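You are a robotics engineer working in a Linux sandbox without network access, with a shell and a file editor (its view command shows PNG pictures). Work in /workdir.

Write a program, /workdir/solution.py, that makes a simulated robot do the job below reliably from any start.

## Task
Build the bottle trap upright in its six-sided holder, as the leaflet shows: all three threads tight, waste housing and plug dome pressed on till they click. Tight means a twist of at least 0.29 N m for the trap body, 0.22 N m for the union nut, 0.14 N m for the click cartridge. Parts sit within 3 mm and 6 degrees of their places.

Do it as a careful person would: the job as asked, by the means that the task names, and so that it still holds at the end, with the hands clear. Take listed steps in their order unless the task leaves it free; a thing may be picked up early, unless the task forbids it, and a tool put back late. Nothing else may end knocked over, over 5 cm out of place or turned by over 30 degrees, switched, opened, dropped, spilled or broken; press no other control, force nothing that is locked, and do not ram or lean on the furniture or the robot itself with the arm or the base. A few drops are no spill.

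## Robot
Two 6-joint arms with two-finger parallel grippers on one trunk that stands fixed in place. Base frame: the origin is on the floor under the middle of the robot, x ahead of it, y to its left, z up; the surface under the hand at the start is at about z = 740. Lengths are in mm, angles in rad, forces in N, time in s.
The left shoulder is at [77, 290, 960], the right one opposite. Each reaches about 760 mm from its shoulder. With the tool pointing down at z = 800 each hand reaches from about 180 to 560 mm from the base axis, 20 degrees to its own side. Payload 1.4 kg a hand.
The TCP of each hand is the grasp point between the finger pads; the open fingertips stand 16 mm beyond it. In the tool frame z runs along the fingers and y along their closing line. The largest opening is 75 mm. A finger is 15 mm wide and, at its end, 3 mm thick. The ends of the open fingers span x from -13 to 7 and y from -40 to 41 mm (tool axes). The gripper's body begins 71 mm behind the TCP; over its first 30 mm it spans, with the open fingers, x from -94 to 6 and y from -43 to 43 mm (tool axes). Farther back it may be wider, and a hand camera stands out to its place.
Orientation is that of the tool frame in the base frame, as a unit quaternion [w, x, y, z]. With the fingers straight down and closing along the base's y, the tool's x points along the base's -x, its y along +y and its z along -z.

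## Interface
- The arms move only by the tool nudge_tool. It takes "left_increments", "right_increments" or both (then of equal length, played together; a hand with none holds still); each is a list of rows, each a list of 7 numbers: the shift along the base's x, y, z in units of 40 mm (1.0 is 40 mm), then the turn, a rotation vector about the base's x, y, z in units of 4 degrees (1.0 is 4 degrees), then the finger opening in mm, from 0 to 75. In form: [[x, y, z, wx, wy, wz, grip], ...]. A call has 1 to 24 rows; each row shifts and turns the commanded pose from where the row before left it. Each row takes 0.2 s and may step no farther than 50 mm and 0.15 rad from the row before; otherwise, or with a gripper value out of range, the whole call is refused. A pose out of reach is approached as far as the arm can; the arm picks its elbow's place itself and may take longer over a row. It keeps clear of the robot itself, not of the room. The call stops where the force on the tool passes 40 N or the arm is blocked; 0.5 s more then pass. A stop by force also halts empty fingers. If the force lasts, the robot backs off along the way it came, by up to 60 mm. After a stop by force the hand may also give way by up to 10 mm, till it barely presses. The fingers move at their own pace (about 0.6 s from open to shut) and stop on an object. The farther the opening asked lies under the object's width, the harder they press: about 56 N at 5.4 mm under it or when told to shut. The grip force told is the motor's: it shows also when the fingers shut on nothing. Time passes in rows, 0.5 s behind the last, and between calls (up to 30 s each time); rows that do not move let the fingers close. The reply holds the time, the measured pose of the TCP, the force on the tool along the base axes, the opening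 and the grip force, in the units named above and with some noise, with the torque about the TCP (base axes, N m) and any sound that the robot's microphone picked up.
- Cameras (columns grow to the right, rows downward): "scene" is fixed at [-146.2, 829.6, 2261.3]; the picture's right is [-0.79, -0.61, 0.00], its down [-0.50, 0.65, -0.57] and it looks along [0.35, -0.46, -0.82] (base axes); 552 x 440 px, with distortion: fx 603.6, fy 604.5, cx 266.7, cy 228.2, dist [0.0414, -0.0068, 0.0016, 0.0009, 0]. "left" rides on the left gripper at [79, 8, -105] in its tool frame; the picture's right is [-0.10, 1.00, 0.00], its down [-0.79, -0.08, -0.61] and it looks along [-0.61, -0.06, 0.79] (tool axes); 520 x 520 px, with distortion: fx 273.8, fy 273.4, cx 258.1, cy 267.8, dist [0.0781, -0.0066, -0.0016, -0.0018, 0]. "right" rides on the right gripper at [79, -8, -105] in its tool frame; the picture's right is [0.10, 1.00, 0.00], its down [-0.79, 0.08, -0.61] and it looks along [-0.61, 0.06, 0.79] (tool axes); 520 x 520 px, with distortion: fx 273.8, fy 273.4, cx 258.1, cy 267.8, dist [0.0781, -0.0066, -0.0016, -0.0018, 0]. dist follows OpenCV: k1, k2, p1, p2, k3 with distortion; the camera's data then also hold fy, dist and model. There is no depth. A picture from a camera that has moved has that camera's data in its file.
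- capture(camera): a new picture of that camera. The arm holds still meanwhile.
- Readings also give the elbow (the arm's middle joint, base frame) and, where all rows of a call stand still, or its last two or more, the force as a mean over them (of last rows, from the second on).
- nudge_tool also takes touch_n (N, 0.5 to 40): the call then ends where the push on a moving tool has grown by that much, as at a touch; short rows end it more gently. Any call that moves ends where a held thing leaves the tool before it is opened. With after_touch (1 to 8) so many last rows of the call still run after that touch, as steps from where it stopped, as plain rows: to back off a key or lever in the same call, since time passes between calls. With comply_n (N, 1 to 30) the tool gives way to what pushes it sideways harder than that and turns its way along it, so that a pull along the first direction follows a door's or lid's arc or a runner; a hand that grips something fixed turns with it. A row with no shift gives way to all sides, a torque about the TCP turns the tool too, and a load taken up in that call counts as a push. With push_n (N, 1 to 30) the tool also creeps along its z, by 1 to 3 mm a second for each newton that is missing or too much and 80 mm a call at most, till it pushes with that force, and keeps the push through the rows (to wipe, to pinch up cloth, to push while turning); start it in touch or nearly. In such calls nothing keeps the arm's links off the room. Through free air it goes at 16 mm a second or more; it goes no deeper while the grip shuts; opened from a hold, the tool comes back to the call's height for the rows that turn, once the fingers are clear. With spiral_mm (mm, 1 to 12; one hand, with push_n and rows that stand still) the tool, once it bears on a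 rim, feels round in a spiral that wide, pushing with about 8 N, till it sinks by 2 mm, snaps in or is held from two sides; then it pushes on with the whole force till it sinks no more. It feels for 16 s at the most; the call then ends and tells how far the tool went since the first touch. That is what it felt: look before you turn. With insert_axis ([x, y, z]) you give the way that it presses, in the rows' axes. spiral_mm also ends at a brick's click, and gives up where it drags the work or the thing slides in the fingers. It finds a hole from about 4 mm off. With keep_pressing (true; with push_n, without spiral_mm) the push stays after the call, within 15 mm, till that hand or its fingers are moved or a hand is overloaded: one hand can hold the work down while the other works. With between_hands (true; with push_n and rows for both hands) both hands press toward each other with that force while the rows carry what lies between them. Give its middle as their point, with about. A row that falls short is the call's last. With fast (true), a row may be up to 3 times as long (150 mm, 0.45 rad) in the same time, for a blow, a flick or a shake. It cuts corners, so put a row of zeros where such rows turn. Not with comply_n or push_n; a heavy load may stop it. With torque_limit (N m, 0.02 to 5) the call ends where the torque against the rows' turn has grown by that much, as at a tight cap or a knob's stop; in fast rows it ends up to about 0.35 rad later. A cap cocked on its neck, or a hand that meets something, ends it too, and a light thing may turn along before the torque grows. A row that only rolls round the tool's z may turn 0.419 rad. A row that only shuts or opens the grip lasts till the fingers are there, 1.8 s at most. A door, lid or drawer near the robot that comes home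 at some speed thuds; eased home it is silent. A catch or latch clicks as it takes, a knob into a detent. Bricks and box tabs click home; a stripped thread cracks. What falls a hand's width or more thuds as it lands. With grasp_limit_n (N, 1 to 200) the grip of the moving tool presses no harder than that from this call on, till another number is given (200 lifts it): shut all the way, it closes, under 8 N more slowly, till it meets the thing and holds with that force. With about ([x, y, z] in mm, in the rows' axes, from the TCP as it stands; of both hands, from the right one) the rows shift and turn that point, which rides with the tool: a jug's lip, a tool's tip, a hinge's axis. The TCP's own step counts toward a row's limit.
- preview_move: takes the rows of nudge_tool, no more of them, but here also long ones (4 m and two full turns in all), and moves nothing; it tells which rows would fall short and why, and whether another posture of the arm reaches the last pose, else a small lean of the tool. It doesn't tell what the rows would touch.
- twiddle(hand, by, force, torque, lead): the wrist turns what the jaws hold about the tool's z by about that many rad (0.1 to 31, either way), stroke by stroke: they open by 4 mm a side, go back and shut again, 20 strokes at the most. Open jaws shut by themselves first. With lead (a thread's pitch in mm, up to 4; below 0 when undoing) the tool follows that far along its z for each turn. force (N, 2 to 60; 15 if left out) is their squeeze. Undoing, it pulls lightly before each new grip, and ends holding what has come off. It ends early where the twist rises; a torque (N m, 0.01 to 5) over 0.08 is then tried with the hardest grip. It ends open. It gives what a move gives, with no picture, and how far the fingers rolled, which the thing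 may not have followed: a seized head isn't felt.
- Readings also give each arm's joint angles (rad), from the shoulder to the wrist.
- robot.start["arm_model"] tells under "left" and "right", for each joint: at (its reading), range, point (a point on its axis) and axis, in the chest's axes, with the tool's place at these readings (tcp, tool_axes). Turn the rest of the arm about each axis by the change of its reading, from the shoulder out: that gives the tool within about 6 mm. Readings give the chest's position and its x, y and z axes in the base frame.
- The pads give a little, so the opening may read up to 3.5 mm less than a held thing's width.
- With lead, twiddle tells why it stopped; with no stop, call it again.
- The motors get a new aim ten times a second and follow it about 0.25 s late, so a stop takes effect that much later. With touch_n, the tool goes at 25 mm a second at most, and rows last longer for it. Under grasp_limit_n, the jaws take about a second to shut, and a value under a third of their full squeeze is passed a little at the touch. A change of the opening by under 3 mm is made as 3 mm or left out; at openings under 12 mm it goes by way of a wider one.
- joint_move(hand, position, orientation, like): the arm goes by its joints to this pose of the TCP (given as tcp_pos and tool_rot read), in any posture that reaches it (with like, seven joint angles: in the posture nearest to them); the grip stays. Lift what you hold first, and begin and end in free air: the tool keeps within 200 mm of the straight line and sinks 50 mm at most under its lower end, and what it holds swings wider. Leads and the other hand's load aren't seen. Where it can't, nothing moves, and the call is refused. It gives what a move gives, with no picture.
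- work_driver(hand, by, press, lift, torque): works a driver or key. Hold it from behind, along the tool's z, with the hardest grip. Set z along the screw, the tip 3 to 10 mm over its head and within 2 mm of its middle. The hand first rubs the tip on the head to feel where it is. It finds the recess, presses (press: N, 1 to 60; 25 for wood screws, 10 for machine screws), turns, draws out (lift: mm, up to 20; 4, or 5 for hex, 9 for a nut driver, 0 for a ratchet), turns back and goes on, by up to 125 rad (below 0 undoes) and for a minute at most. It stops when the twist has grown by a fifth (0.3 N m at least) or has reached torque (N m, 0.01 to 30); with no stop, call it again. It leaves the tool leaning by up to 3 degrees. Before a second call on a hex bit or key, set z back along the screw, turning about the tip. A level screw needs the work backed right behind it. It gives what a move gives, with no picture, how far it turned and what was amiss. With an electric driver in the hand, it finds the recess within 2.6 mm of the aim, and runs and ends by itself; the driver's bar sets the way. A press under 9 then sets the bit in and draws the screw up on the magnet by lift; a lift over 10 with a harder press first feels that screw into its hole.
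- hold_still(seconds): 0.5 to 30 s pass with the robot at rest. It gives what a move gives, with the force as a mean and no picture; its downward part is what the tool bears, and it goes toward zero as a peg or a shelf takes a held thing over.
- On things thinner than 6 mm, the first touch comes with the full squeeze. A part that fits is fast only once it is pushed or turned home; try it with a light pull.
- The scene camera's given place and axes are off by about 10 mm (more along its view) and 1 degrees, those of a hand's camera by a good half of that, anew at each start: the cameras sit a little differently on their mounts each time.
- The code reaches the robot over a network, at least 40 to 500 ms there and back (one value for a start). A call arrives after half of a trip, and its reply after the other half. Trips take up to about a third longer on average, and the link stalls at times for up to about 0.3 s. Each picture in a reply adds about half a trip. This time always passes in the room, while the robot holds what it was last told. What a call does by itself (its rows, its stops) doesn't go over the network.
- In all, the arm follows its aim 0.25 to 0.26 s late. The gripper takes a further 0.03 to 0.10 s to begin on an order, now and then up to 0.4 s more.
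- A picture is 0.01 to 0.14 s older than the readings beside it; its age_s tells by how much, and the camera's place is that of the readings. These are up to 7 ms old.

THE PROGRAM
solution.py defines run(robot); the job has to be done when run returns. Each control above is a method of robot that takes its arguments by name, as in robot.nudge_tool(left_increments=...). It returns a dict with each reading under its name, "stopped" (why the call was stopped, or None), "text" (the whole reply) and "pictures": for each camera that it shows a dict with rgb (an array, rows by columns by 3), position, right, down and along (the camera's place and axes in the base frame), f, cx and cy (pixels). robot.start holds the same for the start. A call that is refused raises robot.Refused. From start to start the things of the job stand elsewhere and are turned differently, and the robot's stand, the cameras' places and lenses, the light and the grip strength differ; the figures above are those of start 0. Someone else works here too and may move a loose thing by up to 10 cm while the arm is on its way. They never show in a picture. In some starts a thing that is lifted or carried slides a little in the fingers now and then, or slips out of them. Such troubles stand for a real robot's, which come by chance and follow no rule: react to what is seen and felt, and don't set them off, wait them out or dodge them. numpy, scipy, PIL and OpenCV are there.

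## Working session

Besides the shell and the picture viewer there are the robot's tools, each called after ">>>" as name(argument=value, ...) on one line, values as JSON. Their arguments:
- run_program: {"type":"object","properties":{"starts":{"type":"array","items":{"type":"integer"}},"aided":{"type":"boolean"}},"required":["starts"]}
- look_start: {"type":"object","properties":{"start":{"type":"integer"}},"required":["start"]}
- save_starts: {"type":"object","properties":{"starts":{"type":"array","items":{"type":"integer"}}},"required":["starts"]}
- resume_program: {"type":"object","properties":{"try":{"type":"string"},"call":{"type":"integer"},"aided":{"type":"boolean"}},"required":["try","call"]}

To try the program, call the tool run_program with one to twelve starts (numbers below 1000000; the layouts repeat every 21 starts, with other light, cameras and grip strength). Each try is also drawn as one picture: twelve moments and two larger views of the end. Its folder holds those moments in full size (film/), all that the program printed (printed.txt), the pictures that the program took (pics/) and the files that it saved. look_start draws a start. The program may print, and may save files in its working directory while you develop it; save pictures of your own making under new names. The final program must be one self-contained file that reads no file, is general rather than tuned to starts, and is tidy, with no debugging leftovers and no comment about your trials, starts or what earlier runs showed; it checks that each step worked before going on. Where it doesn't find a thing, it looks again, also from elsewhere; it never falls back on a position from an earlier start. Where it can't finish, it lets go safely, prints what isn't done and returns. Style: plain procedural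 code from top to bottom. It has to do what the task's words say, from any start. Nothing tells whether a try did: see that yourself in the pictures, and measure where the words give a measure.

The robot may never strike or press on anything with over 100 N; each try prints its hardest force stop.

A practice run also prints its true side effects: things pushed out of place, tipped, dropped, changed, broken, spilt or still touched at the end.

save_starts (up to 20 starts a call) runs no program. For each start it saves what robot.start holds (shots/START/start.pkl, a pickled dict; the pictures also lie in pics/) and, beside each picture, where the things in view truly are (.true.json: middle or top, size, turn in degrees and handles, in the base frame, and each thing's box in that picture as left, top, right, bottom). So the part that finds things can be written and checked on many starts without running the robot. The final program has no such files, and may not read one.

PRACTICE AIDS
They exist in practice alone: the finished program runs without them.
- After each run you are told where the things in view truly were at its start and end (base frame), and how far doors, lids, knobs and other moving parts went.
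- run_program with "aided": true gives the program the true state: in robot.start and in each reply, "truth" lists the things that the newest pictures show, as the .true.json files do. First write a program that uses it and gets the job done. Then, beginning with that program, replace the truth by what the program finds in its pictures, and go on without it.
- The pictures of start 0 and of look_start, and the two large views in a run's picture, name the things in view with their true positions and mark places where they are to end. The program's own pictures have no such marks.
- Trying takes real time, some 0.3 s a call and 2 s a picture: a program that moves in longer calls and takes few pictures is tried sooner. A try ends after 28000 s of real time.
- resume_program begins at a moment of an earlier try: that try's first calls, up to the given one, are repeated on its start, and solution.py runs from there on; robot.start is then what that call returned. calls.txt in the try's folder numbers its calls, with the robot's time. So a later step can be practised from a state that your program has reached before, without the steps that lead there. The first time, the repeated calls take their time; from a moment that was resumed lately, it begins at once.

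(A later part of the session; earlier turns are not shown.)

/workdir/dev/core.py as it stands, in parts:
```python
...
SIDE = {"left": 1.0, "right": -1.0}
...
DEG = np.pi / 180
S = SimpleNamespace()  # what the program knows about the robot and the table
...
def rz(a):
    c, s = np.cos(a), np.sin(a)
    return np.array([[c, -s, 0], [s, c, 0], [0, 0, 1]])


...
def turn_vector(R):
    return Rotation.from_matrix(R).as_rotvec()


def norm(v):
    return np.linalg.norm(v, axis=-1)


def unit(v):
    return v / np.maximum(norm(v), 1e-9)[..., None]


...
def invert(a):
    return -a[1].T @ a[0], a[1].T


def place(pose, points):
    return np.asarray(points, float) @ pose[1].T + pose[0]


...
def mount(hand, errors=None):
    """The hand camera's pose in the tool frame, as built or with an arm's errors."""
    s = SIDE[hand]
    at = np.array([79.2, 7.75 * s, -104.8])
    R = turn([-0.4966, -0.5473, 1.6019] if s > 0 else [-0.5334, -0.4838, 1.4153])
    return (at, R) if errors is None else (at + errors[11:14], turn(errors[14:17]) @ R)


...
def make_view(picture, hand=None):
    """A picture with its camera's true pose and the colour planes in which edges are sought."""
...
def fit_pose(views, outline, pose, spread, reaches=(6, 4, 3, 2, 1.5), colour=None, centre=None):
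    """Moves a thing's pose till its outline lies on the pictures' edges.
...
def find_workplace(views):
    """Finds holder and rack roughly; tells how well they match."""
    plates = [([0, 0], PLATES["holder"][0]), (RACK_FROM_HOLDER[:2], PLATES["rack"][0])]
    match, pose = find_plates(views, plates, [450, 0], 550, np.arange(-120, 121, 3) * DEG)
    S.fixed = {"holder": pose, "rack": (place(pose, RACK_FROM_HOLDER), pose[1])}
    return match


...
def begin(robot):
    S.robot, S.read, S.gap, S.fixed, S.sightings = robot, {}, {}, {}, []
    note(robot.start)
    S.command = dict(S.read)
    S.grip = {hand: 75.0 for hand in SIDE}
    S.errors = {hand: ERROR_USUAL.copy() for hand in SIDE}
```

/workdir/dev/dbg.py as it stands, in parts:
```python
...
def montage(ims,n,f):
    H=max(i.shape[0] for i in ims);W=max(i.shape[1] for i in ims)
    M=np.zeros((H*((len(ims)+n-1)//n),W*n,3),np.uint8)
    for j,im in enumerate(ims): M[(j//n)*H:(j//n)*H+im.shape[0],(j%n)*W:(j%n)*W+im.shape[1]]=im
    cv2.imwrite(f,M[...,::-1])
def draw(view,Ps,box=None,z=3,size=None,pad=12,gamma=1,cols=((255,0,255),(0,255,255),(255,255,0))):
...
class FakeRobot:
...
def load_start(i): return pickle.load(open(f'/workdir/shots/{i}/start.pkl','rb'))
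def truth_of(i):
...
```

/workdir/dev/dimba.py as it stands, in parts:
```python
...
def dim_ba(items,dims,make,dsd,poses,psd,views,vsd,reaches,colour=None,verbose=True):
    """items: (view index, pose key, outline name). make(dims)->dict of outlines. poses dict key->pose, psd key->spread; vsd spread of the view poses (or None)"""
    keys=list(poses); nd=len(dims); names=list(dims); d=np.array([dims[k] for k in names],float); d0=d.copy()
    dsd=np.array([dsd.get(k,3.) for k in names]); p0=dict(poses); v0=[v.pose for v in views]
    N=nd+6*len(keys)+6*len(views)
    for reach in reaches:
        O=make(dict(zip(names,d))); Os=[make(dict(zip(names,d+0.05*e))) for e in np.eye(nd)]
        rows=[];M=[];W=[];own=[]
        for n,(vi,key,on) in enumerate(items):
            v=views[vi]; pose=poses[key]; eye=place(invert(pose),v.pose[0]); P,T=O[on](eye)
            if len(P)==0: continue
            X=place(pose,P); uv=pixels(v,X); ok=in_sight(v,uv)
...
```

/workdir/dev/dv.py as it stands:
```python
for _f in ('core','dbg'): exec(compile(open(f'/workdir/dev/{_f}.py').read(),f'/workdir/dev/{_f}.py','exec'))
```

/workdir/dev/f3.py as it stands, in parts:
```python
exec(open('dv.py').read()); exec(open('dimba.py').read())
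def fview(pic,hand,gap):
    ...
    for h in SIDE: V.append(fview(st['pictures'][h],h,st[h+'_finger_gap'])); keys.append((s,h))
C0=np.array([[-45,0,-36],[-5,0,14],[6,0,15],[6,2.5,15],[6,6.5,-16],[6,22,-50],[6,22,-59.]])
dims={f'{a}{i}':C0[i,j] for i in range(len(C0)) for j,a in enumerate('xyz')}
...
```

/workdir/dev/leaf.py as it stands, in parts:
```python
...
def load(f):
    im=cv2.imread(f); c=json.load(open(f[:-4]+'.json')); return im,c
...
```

View /workdir/dev/a.png

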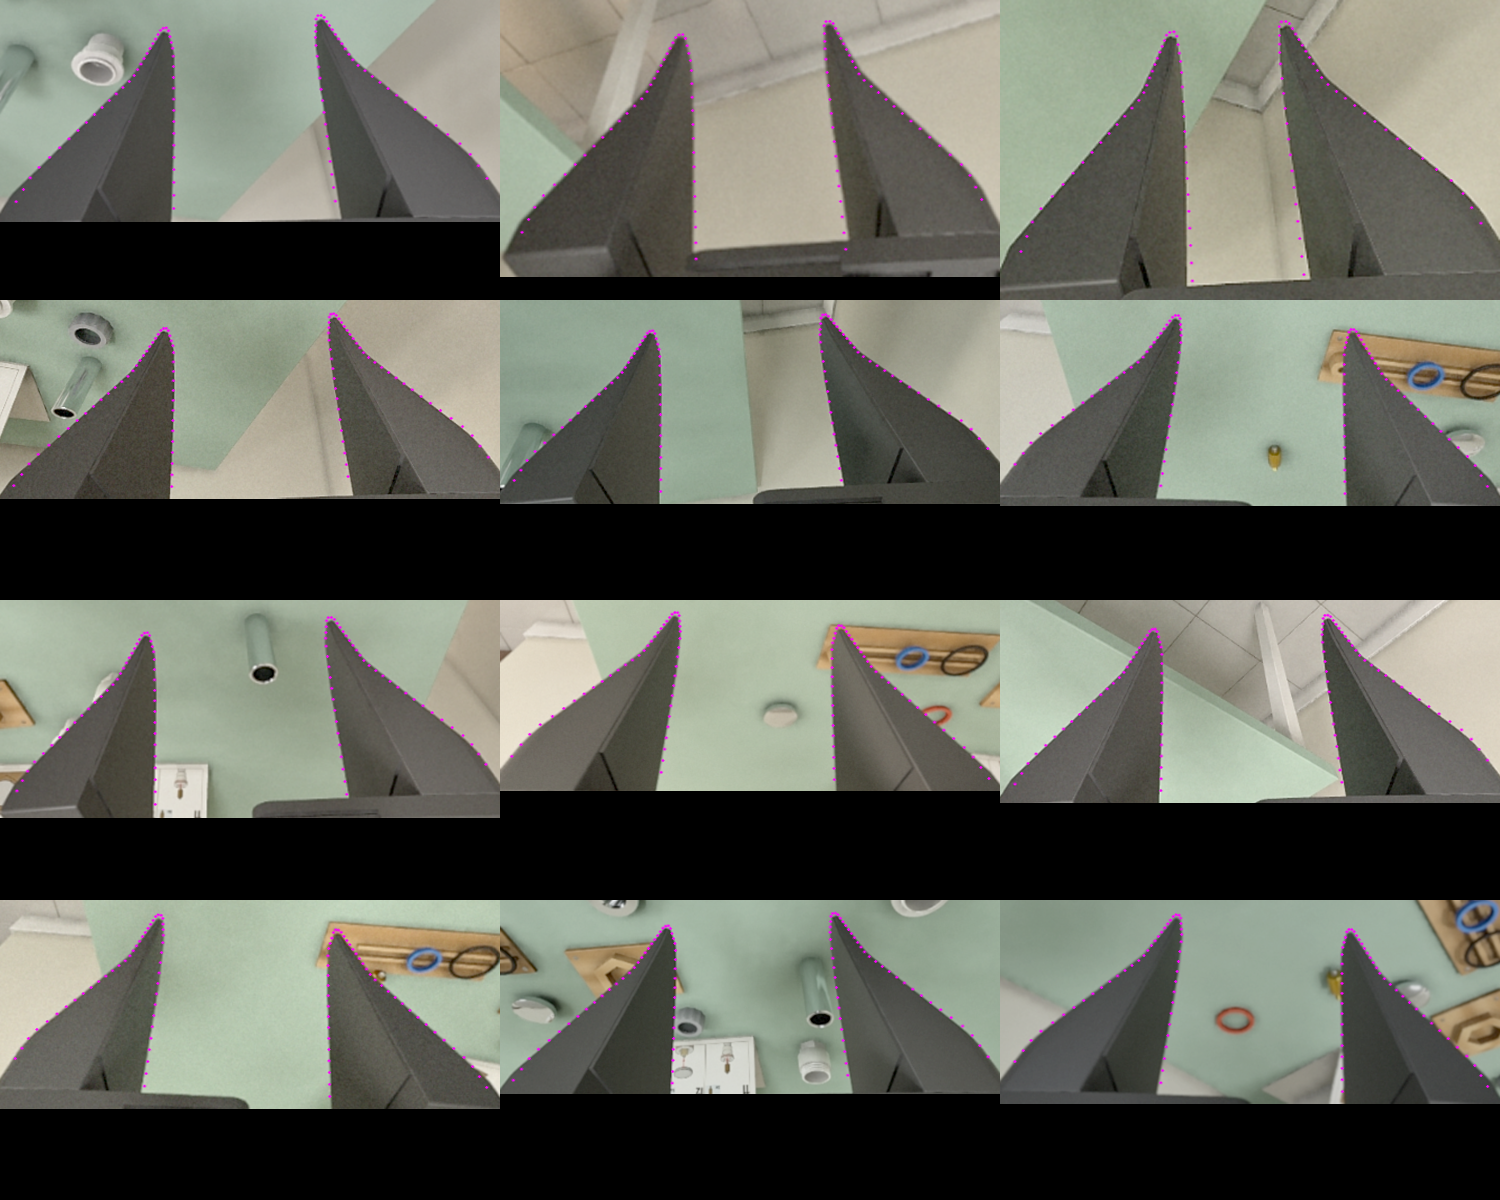

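```bash
cd /workdir/dev; export OMP_NUM_THREADS=1; cat > f4.py <<'E'
src=open('f3.py').read().split('C0=np.array')[0]; exec(src)
poses,=pickle.load(open('f3.pkl','rb'))
C0=np.array([[-42,0,-33],[-22,0,-8],[-5,0,14],[6,0,15],[6,2.5,15],[6,6.5,-16],[6,22,-50.]])
dims={f'{k}{a}{i}':C0[i,j] for k in 'AB' for i in range(len(C0)) for j,a in enumerate('xyz')}
def chain(Cs,hand,gap,org):
    P=[];T=[]
    for s,C in zip((-SIDE[hand],SIDE[hand]),Cs):
        C=(C+[0,gap/2,0])*[1,s,1]
        for a,b,n in zip(C,C[1:],(8,8,4,2,10,12)):
            u=(np.arange(n)+.5)/n; P.append(a+u[:,None]*(b-a)); T.append(np.tile(-s*unit(b-a),(n,1)))
    return np.concatenate(P)-org,np.concatenate(T)
names=sorted({(v.hand,round(v.gap,1)) for v in V})
def getC(d): return [np.array([[d[f'{k}{a}{i}'] for a in 'xyz'] for i in range(len(C0))]) for k in 'AB']
def make(d):
    Cs=getC(d)
    return {n:(lambda eye,r=chain(Cs,n[0],n[1],mount(n[0])[0]):r) for n in names}
items=[(i,k,(v.hand,round(v.gap,1))) for i,(v,k) in enumerate(zip(V,keys))]
dsd={k:1.5 for k in dims}
for k in 'AB':
    for i in (0,1,2,3): dsd[f'{k}y{i}']=0.3
col=np.array([1.,0,0])
for rep in range(3):
    # prior about the nominal mount
    import inspect
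    s=open('dimba.py').read().replace("p0=dict(poses)","p0={k:(mount(k[1])[0],np.eye(3)) for k in poses}"); exec(s)
    dims=dim_ba(items,dims,make,dsd,poses,{k:np.r_[[5]*3,[0.5*DEG]*3] for k in poses},V,np.full(6,1e-5),(4,3,2),col,False)
    for C in getC(dims): print(C.T)
    E=np.array([np.r_[poses[k][0]-mount(k[1])[0],turn_vector(poses[k][1])/DEG]*([1]*6 if k[1]=='left' else [1,-1,1,-1,1,-1]) for k in poses]); print(E.mean(0),E.std(0))
O=make(dims)
print([round(fit_pose([v],O[v.hand,round(v.gap,1)],poses[k],[5]*3+[0.5*DEG]*3,(2,1.5),col).support,2) for v,k in zip(V,keys)])
pickle.dump((poses,getC(dims)),open('f4.pkl','wb'))
for k in list(poses)[:8]: print(k,poses[k][0]-mount(k[1])[0],turn_vector(poses[k][1])/DEG)
E
time python3 f4.py; python3 c2.py "(4,3,8,1)" sign 2>&1 | grep -o "^[0-9] [lr]\|mnt.*H"
```

```text
[[-41.78 -21.5   -4.98   5.55   6.29   6.51   6.6 ]
 [  1.03   0.39   0.05   0.19   2.61   7.38  22.37]
 [-32.39  -5.09  13.21  13.69  13.76 -13.79 -49.85]]
[[-42.12 -21.34  -5.26   5.26   6.26   6.53   6.6 ]
 [  1.39   0.26  -0.03   0.16   2.44   7.28  22.34]
 [-31.29  -4.46  13.55  14.29  13.87 -13.78 -49.86]]
[ 0.37  0.42  1.09 -0.01  0.03 -0.01] [5.5  3.31 5.6  0.31 0.28 0.21]
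[[-42.8  -20.11  -4.76   5.5    6.42   6.43   6.63]
 [  1.49   0.36   0.03   0.21   2.53   7.41  22.36]
 [-31.05  -3.    13.3   13.88  13.67 -13.55 -49.86]]
[[-43.03 -19.6   -4.88   5.26   6.45   6.53   6.69]
 [  1.79   0.24   0.04   0.23   2.44   7.36  22.39]
 [-29.94  -2.29  13.68  14.4   13.76 -13.6  -49.84]]
[ 0.3   0.37  1.06 -0.02  0.03  0.  ] [5.51 3.28 5.61 0.31 0.28 0.22]
[[-43.39 -18.96  -4.6    5.51   6.48   6.46   6.64]
 [  1.71   0.25   0.02   0.2    2.49   7.4   22.44]
 [-30.26  -1.68  13.6   14.16  13.84 -13.31 -49.83]]
[[-43.45 -18.42  -4.72   5.31   6.51   6.55   6.7 ]
 [  1.92   0.21   0.09   0.26   2.46   7.4   22.51]
 [-29.37  -0.92  14.06  14.6   13.93 -13.35 -49.79]]
[ 0.27  0.35  0.85 -0.01  0.02  0.  ] [5.52 3.27 5.61 0.31 0.28 0.22]
[np.float64(0.99), np.float64(0.98), np.float64(0.98), np.float64(0.99), np.float64(0.94), np.float64(0.95), np.float64(0.95), np.float64(0.9), np.float64(0.97), np.float64(0.97), np.float64(0.98), np.float64(0.98), np.float64(0.96), np.float64(0.96), np.float64(0.96), np.float64(0.96), np.float64(0.97), np.float64(0.98), np.float64(0.97), np.float64(0.98), np.float64(0.98), np.float64(0.98), np.float64(0.96), np.float64(0.94), np.float64(0.97), np.float64(0.96), np.float64(0.95), np.float64(0.96), np.float64(0.92), np.float64(0.96), np.float64(0.98), np.float64(0.92), np.float64(0.95), np.float64(0.95), np.float64(0.97), np.float64(0.95), np.float64(0.98), np.float64(0.97), np.float64(0.96), np.float64(0.96), np.float64(0.95), np.float64(0.97), np.float64(0.92), np.float64(0.97), np.float64(0.96), np.float64(0.97), np.float64(0.93), np.float64(0.96), np.float64(0.98), np.float64(0.95), np.float64(0.91), np.float64(0.95), np.float64(0.97), np.float64(0.99), np.float64(0.98), np.float64(0.98), np.float64(0.98), np.float64(0.95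), np.float64(0.95), np.float64(0.97), np.float64(0.98), np.float64(0.93), np.float64(0.97), np.float64(0.96), np.float64(0.94), np.float64(0.91), np.float64(0.95), np.float64(0.96), np.float64(0.95), np.float64(0.97), np.float64(0.96), np.float64(0.95), np.float64(0.98), np.float64(0.98), np.float64(0.97), np.float64(0.96), np.float64(0.96), np.float64(0.95), np.float64(0.97), np.float64(0.97), np.float64(0.98), np.float64(0.97), np.float64(0.97), np.float64(0.97), np.float64(0.97), np.float64(0.98), np.float64(0.98), np.float64(0.93), np.float64(0.92), np.float64(0.98), np.float64(0.96), np.float64(0.94), np.float64(0.92), np.float64(0.98), np.float64(0.96), np.float64(0.98), np.float64(0.99), np.float64(0.98), np.float64(0.98), np.float64(0.94), np.float64(0.97), np.float64(0.92), np.float64(0.95), np.float64(0.97)]
(4, 'left') [ 2.56  0.71 -4.65] [-0.62 -0.21 -0.11]
(4, 'right') [-7.23  4.92  3.71] [ 0.06 -0.12 -0.01]
(3, 'left') [-3.44 -2.44  9.81] [0.58 0.51 0.28]
(3, 'right') [-4.41 -1.8  -0.91] [ 0.02 -0.51  0.26]
(8, 'left') [ 8.34  7.57 -0.82] [ 0.14  0.3  -0.06]
(8, 'right') [ 6.87 -4.44 -5.25] [-0.23  0.09 -0.23]
(1, 'left') [ 1.73 -1.75 -5.8 ] [0.21 0.13 0.25]
(1, 'right') [-7.1  -2.27 11.12] [-0.03 -0.27  0.33]
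4 l
mnt [-2.11 -0.86  4.09] [ 0.63  0.04 -0.03] H
4 r
mnt [ 6.32 -3.88 -3.68] [-0.03  0.13  0.39] H
3 l
mnt [ -0.07   1.02 -10.79] [-0.98 -0.15 -0.14] H
3 r
mnt [4.1  2.27 0.41] [ 0.17  0.43 -0.35] H
8 l
mnt [-9.33 -6.39  1.63] [ 0.01 -0.12  0.51] H
8 r
mnt [-7.54  4.66  6.61] [ 0.53 -0.13 -0.07] H
1 l
mnt [-3.56  1.54  5.98] [-0.46  0.18 -0.09] H
1 r
mnt [ 6.09  1.65 -9.6 ] [ 0.12  0.29 -0.59] H
real	0m6.880s
user	0m6.257s
sys	0m0.556s
```

```bash
cd /workdir/dev; export OMP_NUM_THREADS=1
cat > t3.py <<'E'
exec(open('dv.py').read())
H={**{k:(520,100,0) for k in (2,4,9,10,11,14,15,19)},7:(520,50,0),**{k:(520,0,0) for k in (0,1,12,17)},6:(520,-50,0),8:(520,-100,0),18:(520,-100,0),5:(520,-300,0),13:(570,-150,0),**{k:(514.2,-228.6,-45) for k in (3,16,20)}}
import json
print(json.load(open('/workdir/shots/3/pics/000_scene.true.json'))['things'][6])
for i in range(21):
    T=truth_of(i); P=(np.array([*H[i][:2],740.]),rz(H[i][2]*DEG)); L=T.get('leaflet')
    print(i,H[i],L and (place(invert(P),L['centre']),L['yaw']-H[i][2]),len(T), [ (k[:9],int(norm(np.array(t['centre'][:2])-[60,300])),int(norm(np.array(t['centre'][:2])-[60,-300]))) for k,t in T.items() if k in('trap body','click cartridge')],[(T[k]['yaw'],T[k]['tilt']) for k in ('trap body','click cartridge') if k in T])
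E
python3 t3.py
```

```text
{'name': 'trap body', 'centre': [686.0, -160.0, 766.0], 'size': [77.0, 60.0, 72.0], 'yaw': -142.0, 'tilt': 92, 'foot_top_z': [725.0, 806.0], 'box': [201, 179, 227, 207]}
0 (520, 0, 0) None 11 [('trap body', 263, 636), ('click car', 901, 687)] [(-175.0, 92), (42.0, 90)]
1 (520, 0, 0) None 11 [('trap body', 301, 511), ('click car', 789, 587)] [(79.0, 92), (151.0, 90)]
2 (520, 100, 0) None 10 [('trap body', 347, 530), ('click car', 587, 554)] [(-43.0, 92), (-23.0, 90)]
3 (514.2, -228.6, -45) (array([277.33,  57.56, 133.  ]), -81.0) 12 [('trap body', 776, 641), ('click car', 727, 441)] [(-142.0, 92), (-12.0, 90)]
4 (520, 100, 0) None 11 [('trap body', 317, 707), ('click car', 772, 584)] [(-132.0, 92), (82.0, 90)]
5 (520, -300, 0) None 11 [('trap body', 617, 294), ('click car', 692, 293)] [(-126.0, 92), (168.0, 90)]
6 (520, -50, 0) None 11 [('trap body', 562, 807), ('click car', 686, 506)] [(-111.0, 92), (142.0, 90)]
7 (520, 50, 0) None 11 [('trap body', 406, 652), ('click car', 705, 461)] [(78.0, 92), (35.0, 74)]
8 (520, -100, 0) None 11 [('trap body', 278, 591), ('click car', 584, 294)] [(-176.0, 92), (105.0, 90)]
9 (520, 100, 0) None 11 [('trap body', 438, 766), ('click car', 523, 557)] [(106.0, 92), (168.0, 90)]
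10 (520, 100, 0) None 11 [('trap body', 343, 738), ('click car', 859, 614)] [(-52.0, 92), (10.0, 90)]
11 (520, 100, 0) None 11 [('trap body', 423, 786), ('click car', 467, 362)] [(-168.0, 92), (173.0, 90)]
12 (520, 0, 0) None 11 [('trap body', 304, 556), ('click car', 687, 329)] [(-10.0, 92), (-93.0, 90)]
13 (570, -150, 0) None 11 [('trap body', 633, 628), ('click car', 684, 256)] [(-22.0, 92), (84.0, 90)]
14 (520, 100, 0) None 11 [('trap body', 461, 737), ('click car', 753, 378)] [(152.0, 92), (-174.0, 90)]
15 (520, 100, 0) None 11 [('trap body', 288, 503), ('click car', 593, 614)] [(86.0, 92), (-152.0, 90)]
16 (514.2, -228.6, -45) None 11 [('trap body', 598, 448), ('click car', 863, 414)] [(95.0, 92), (21.0, 90)]
17 (520, 0, 0) None 11 [('trap body', 262, 634), ('click car', 732, 518)] [(124.0, 92), (-142.0, 90)]
18 (520, -100, 0) None 11 [('trap body', 355, 570), ('click car', 845, 576)] [(91.0, 92), (142.0, 90)]
19 (520, 100, 0) None 11 [('trap body', 415, 880), ('click car', 457, 464)] [(141.0, 92), (-144.0, 90)]
20 (514.2, -228.6, -45) None 11 [('trap body', 573, 554), ('click car', 501, 304)] [(106.0, 92), (-143.0, 90)]
```

```bash
cd /workdir/dev; export OMP_NUM_THREADS=1; ls src; cat > t4.py <<'E'
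exec(open('dv.py').read())
ims=[]
for i in range(21):
    st=load_start(i); begin(FakeRobot(st)); v=make_view(st['pictures']['scene']); m=find_workplace([v]); H=S.fixed['holder']
    P=[]
    for a,b in (([200,-210,0],[200,210,0]),([200,-210,0],[295,-210,265]),([200,210,0],[295,210,265]),([295,-210,265],[295,210,265])):
        P+=list(np.linspace(a,b,14))
    ims.append(draw(v,place(H,P),size=250,pad=35))
montage(ims,6,'a.png')
E
python3 t4.py
```

```text
10_math.py
20_arm.py
30_move.py
40_see.py
50_fixed.py
60_cal.py
```

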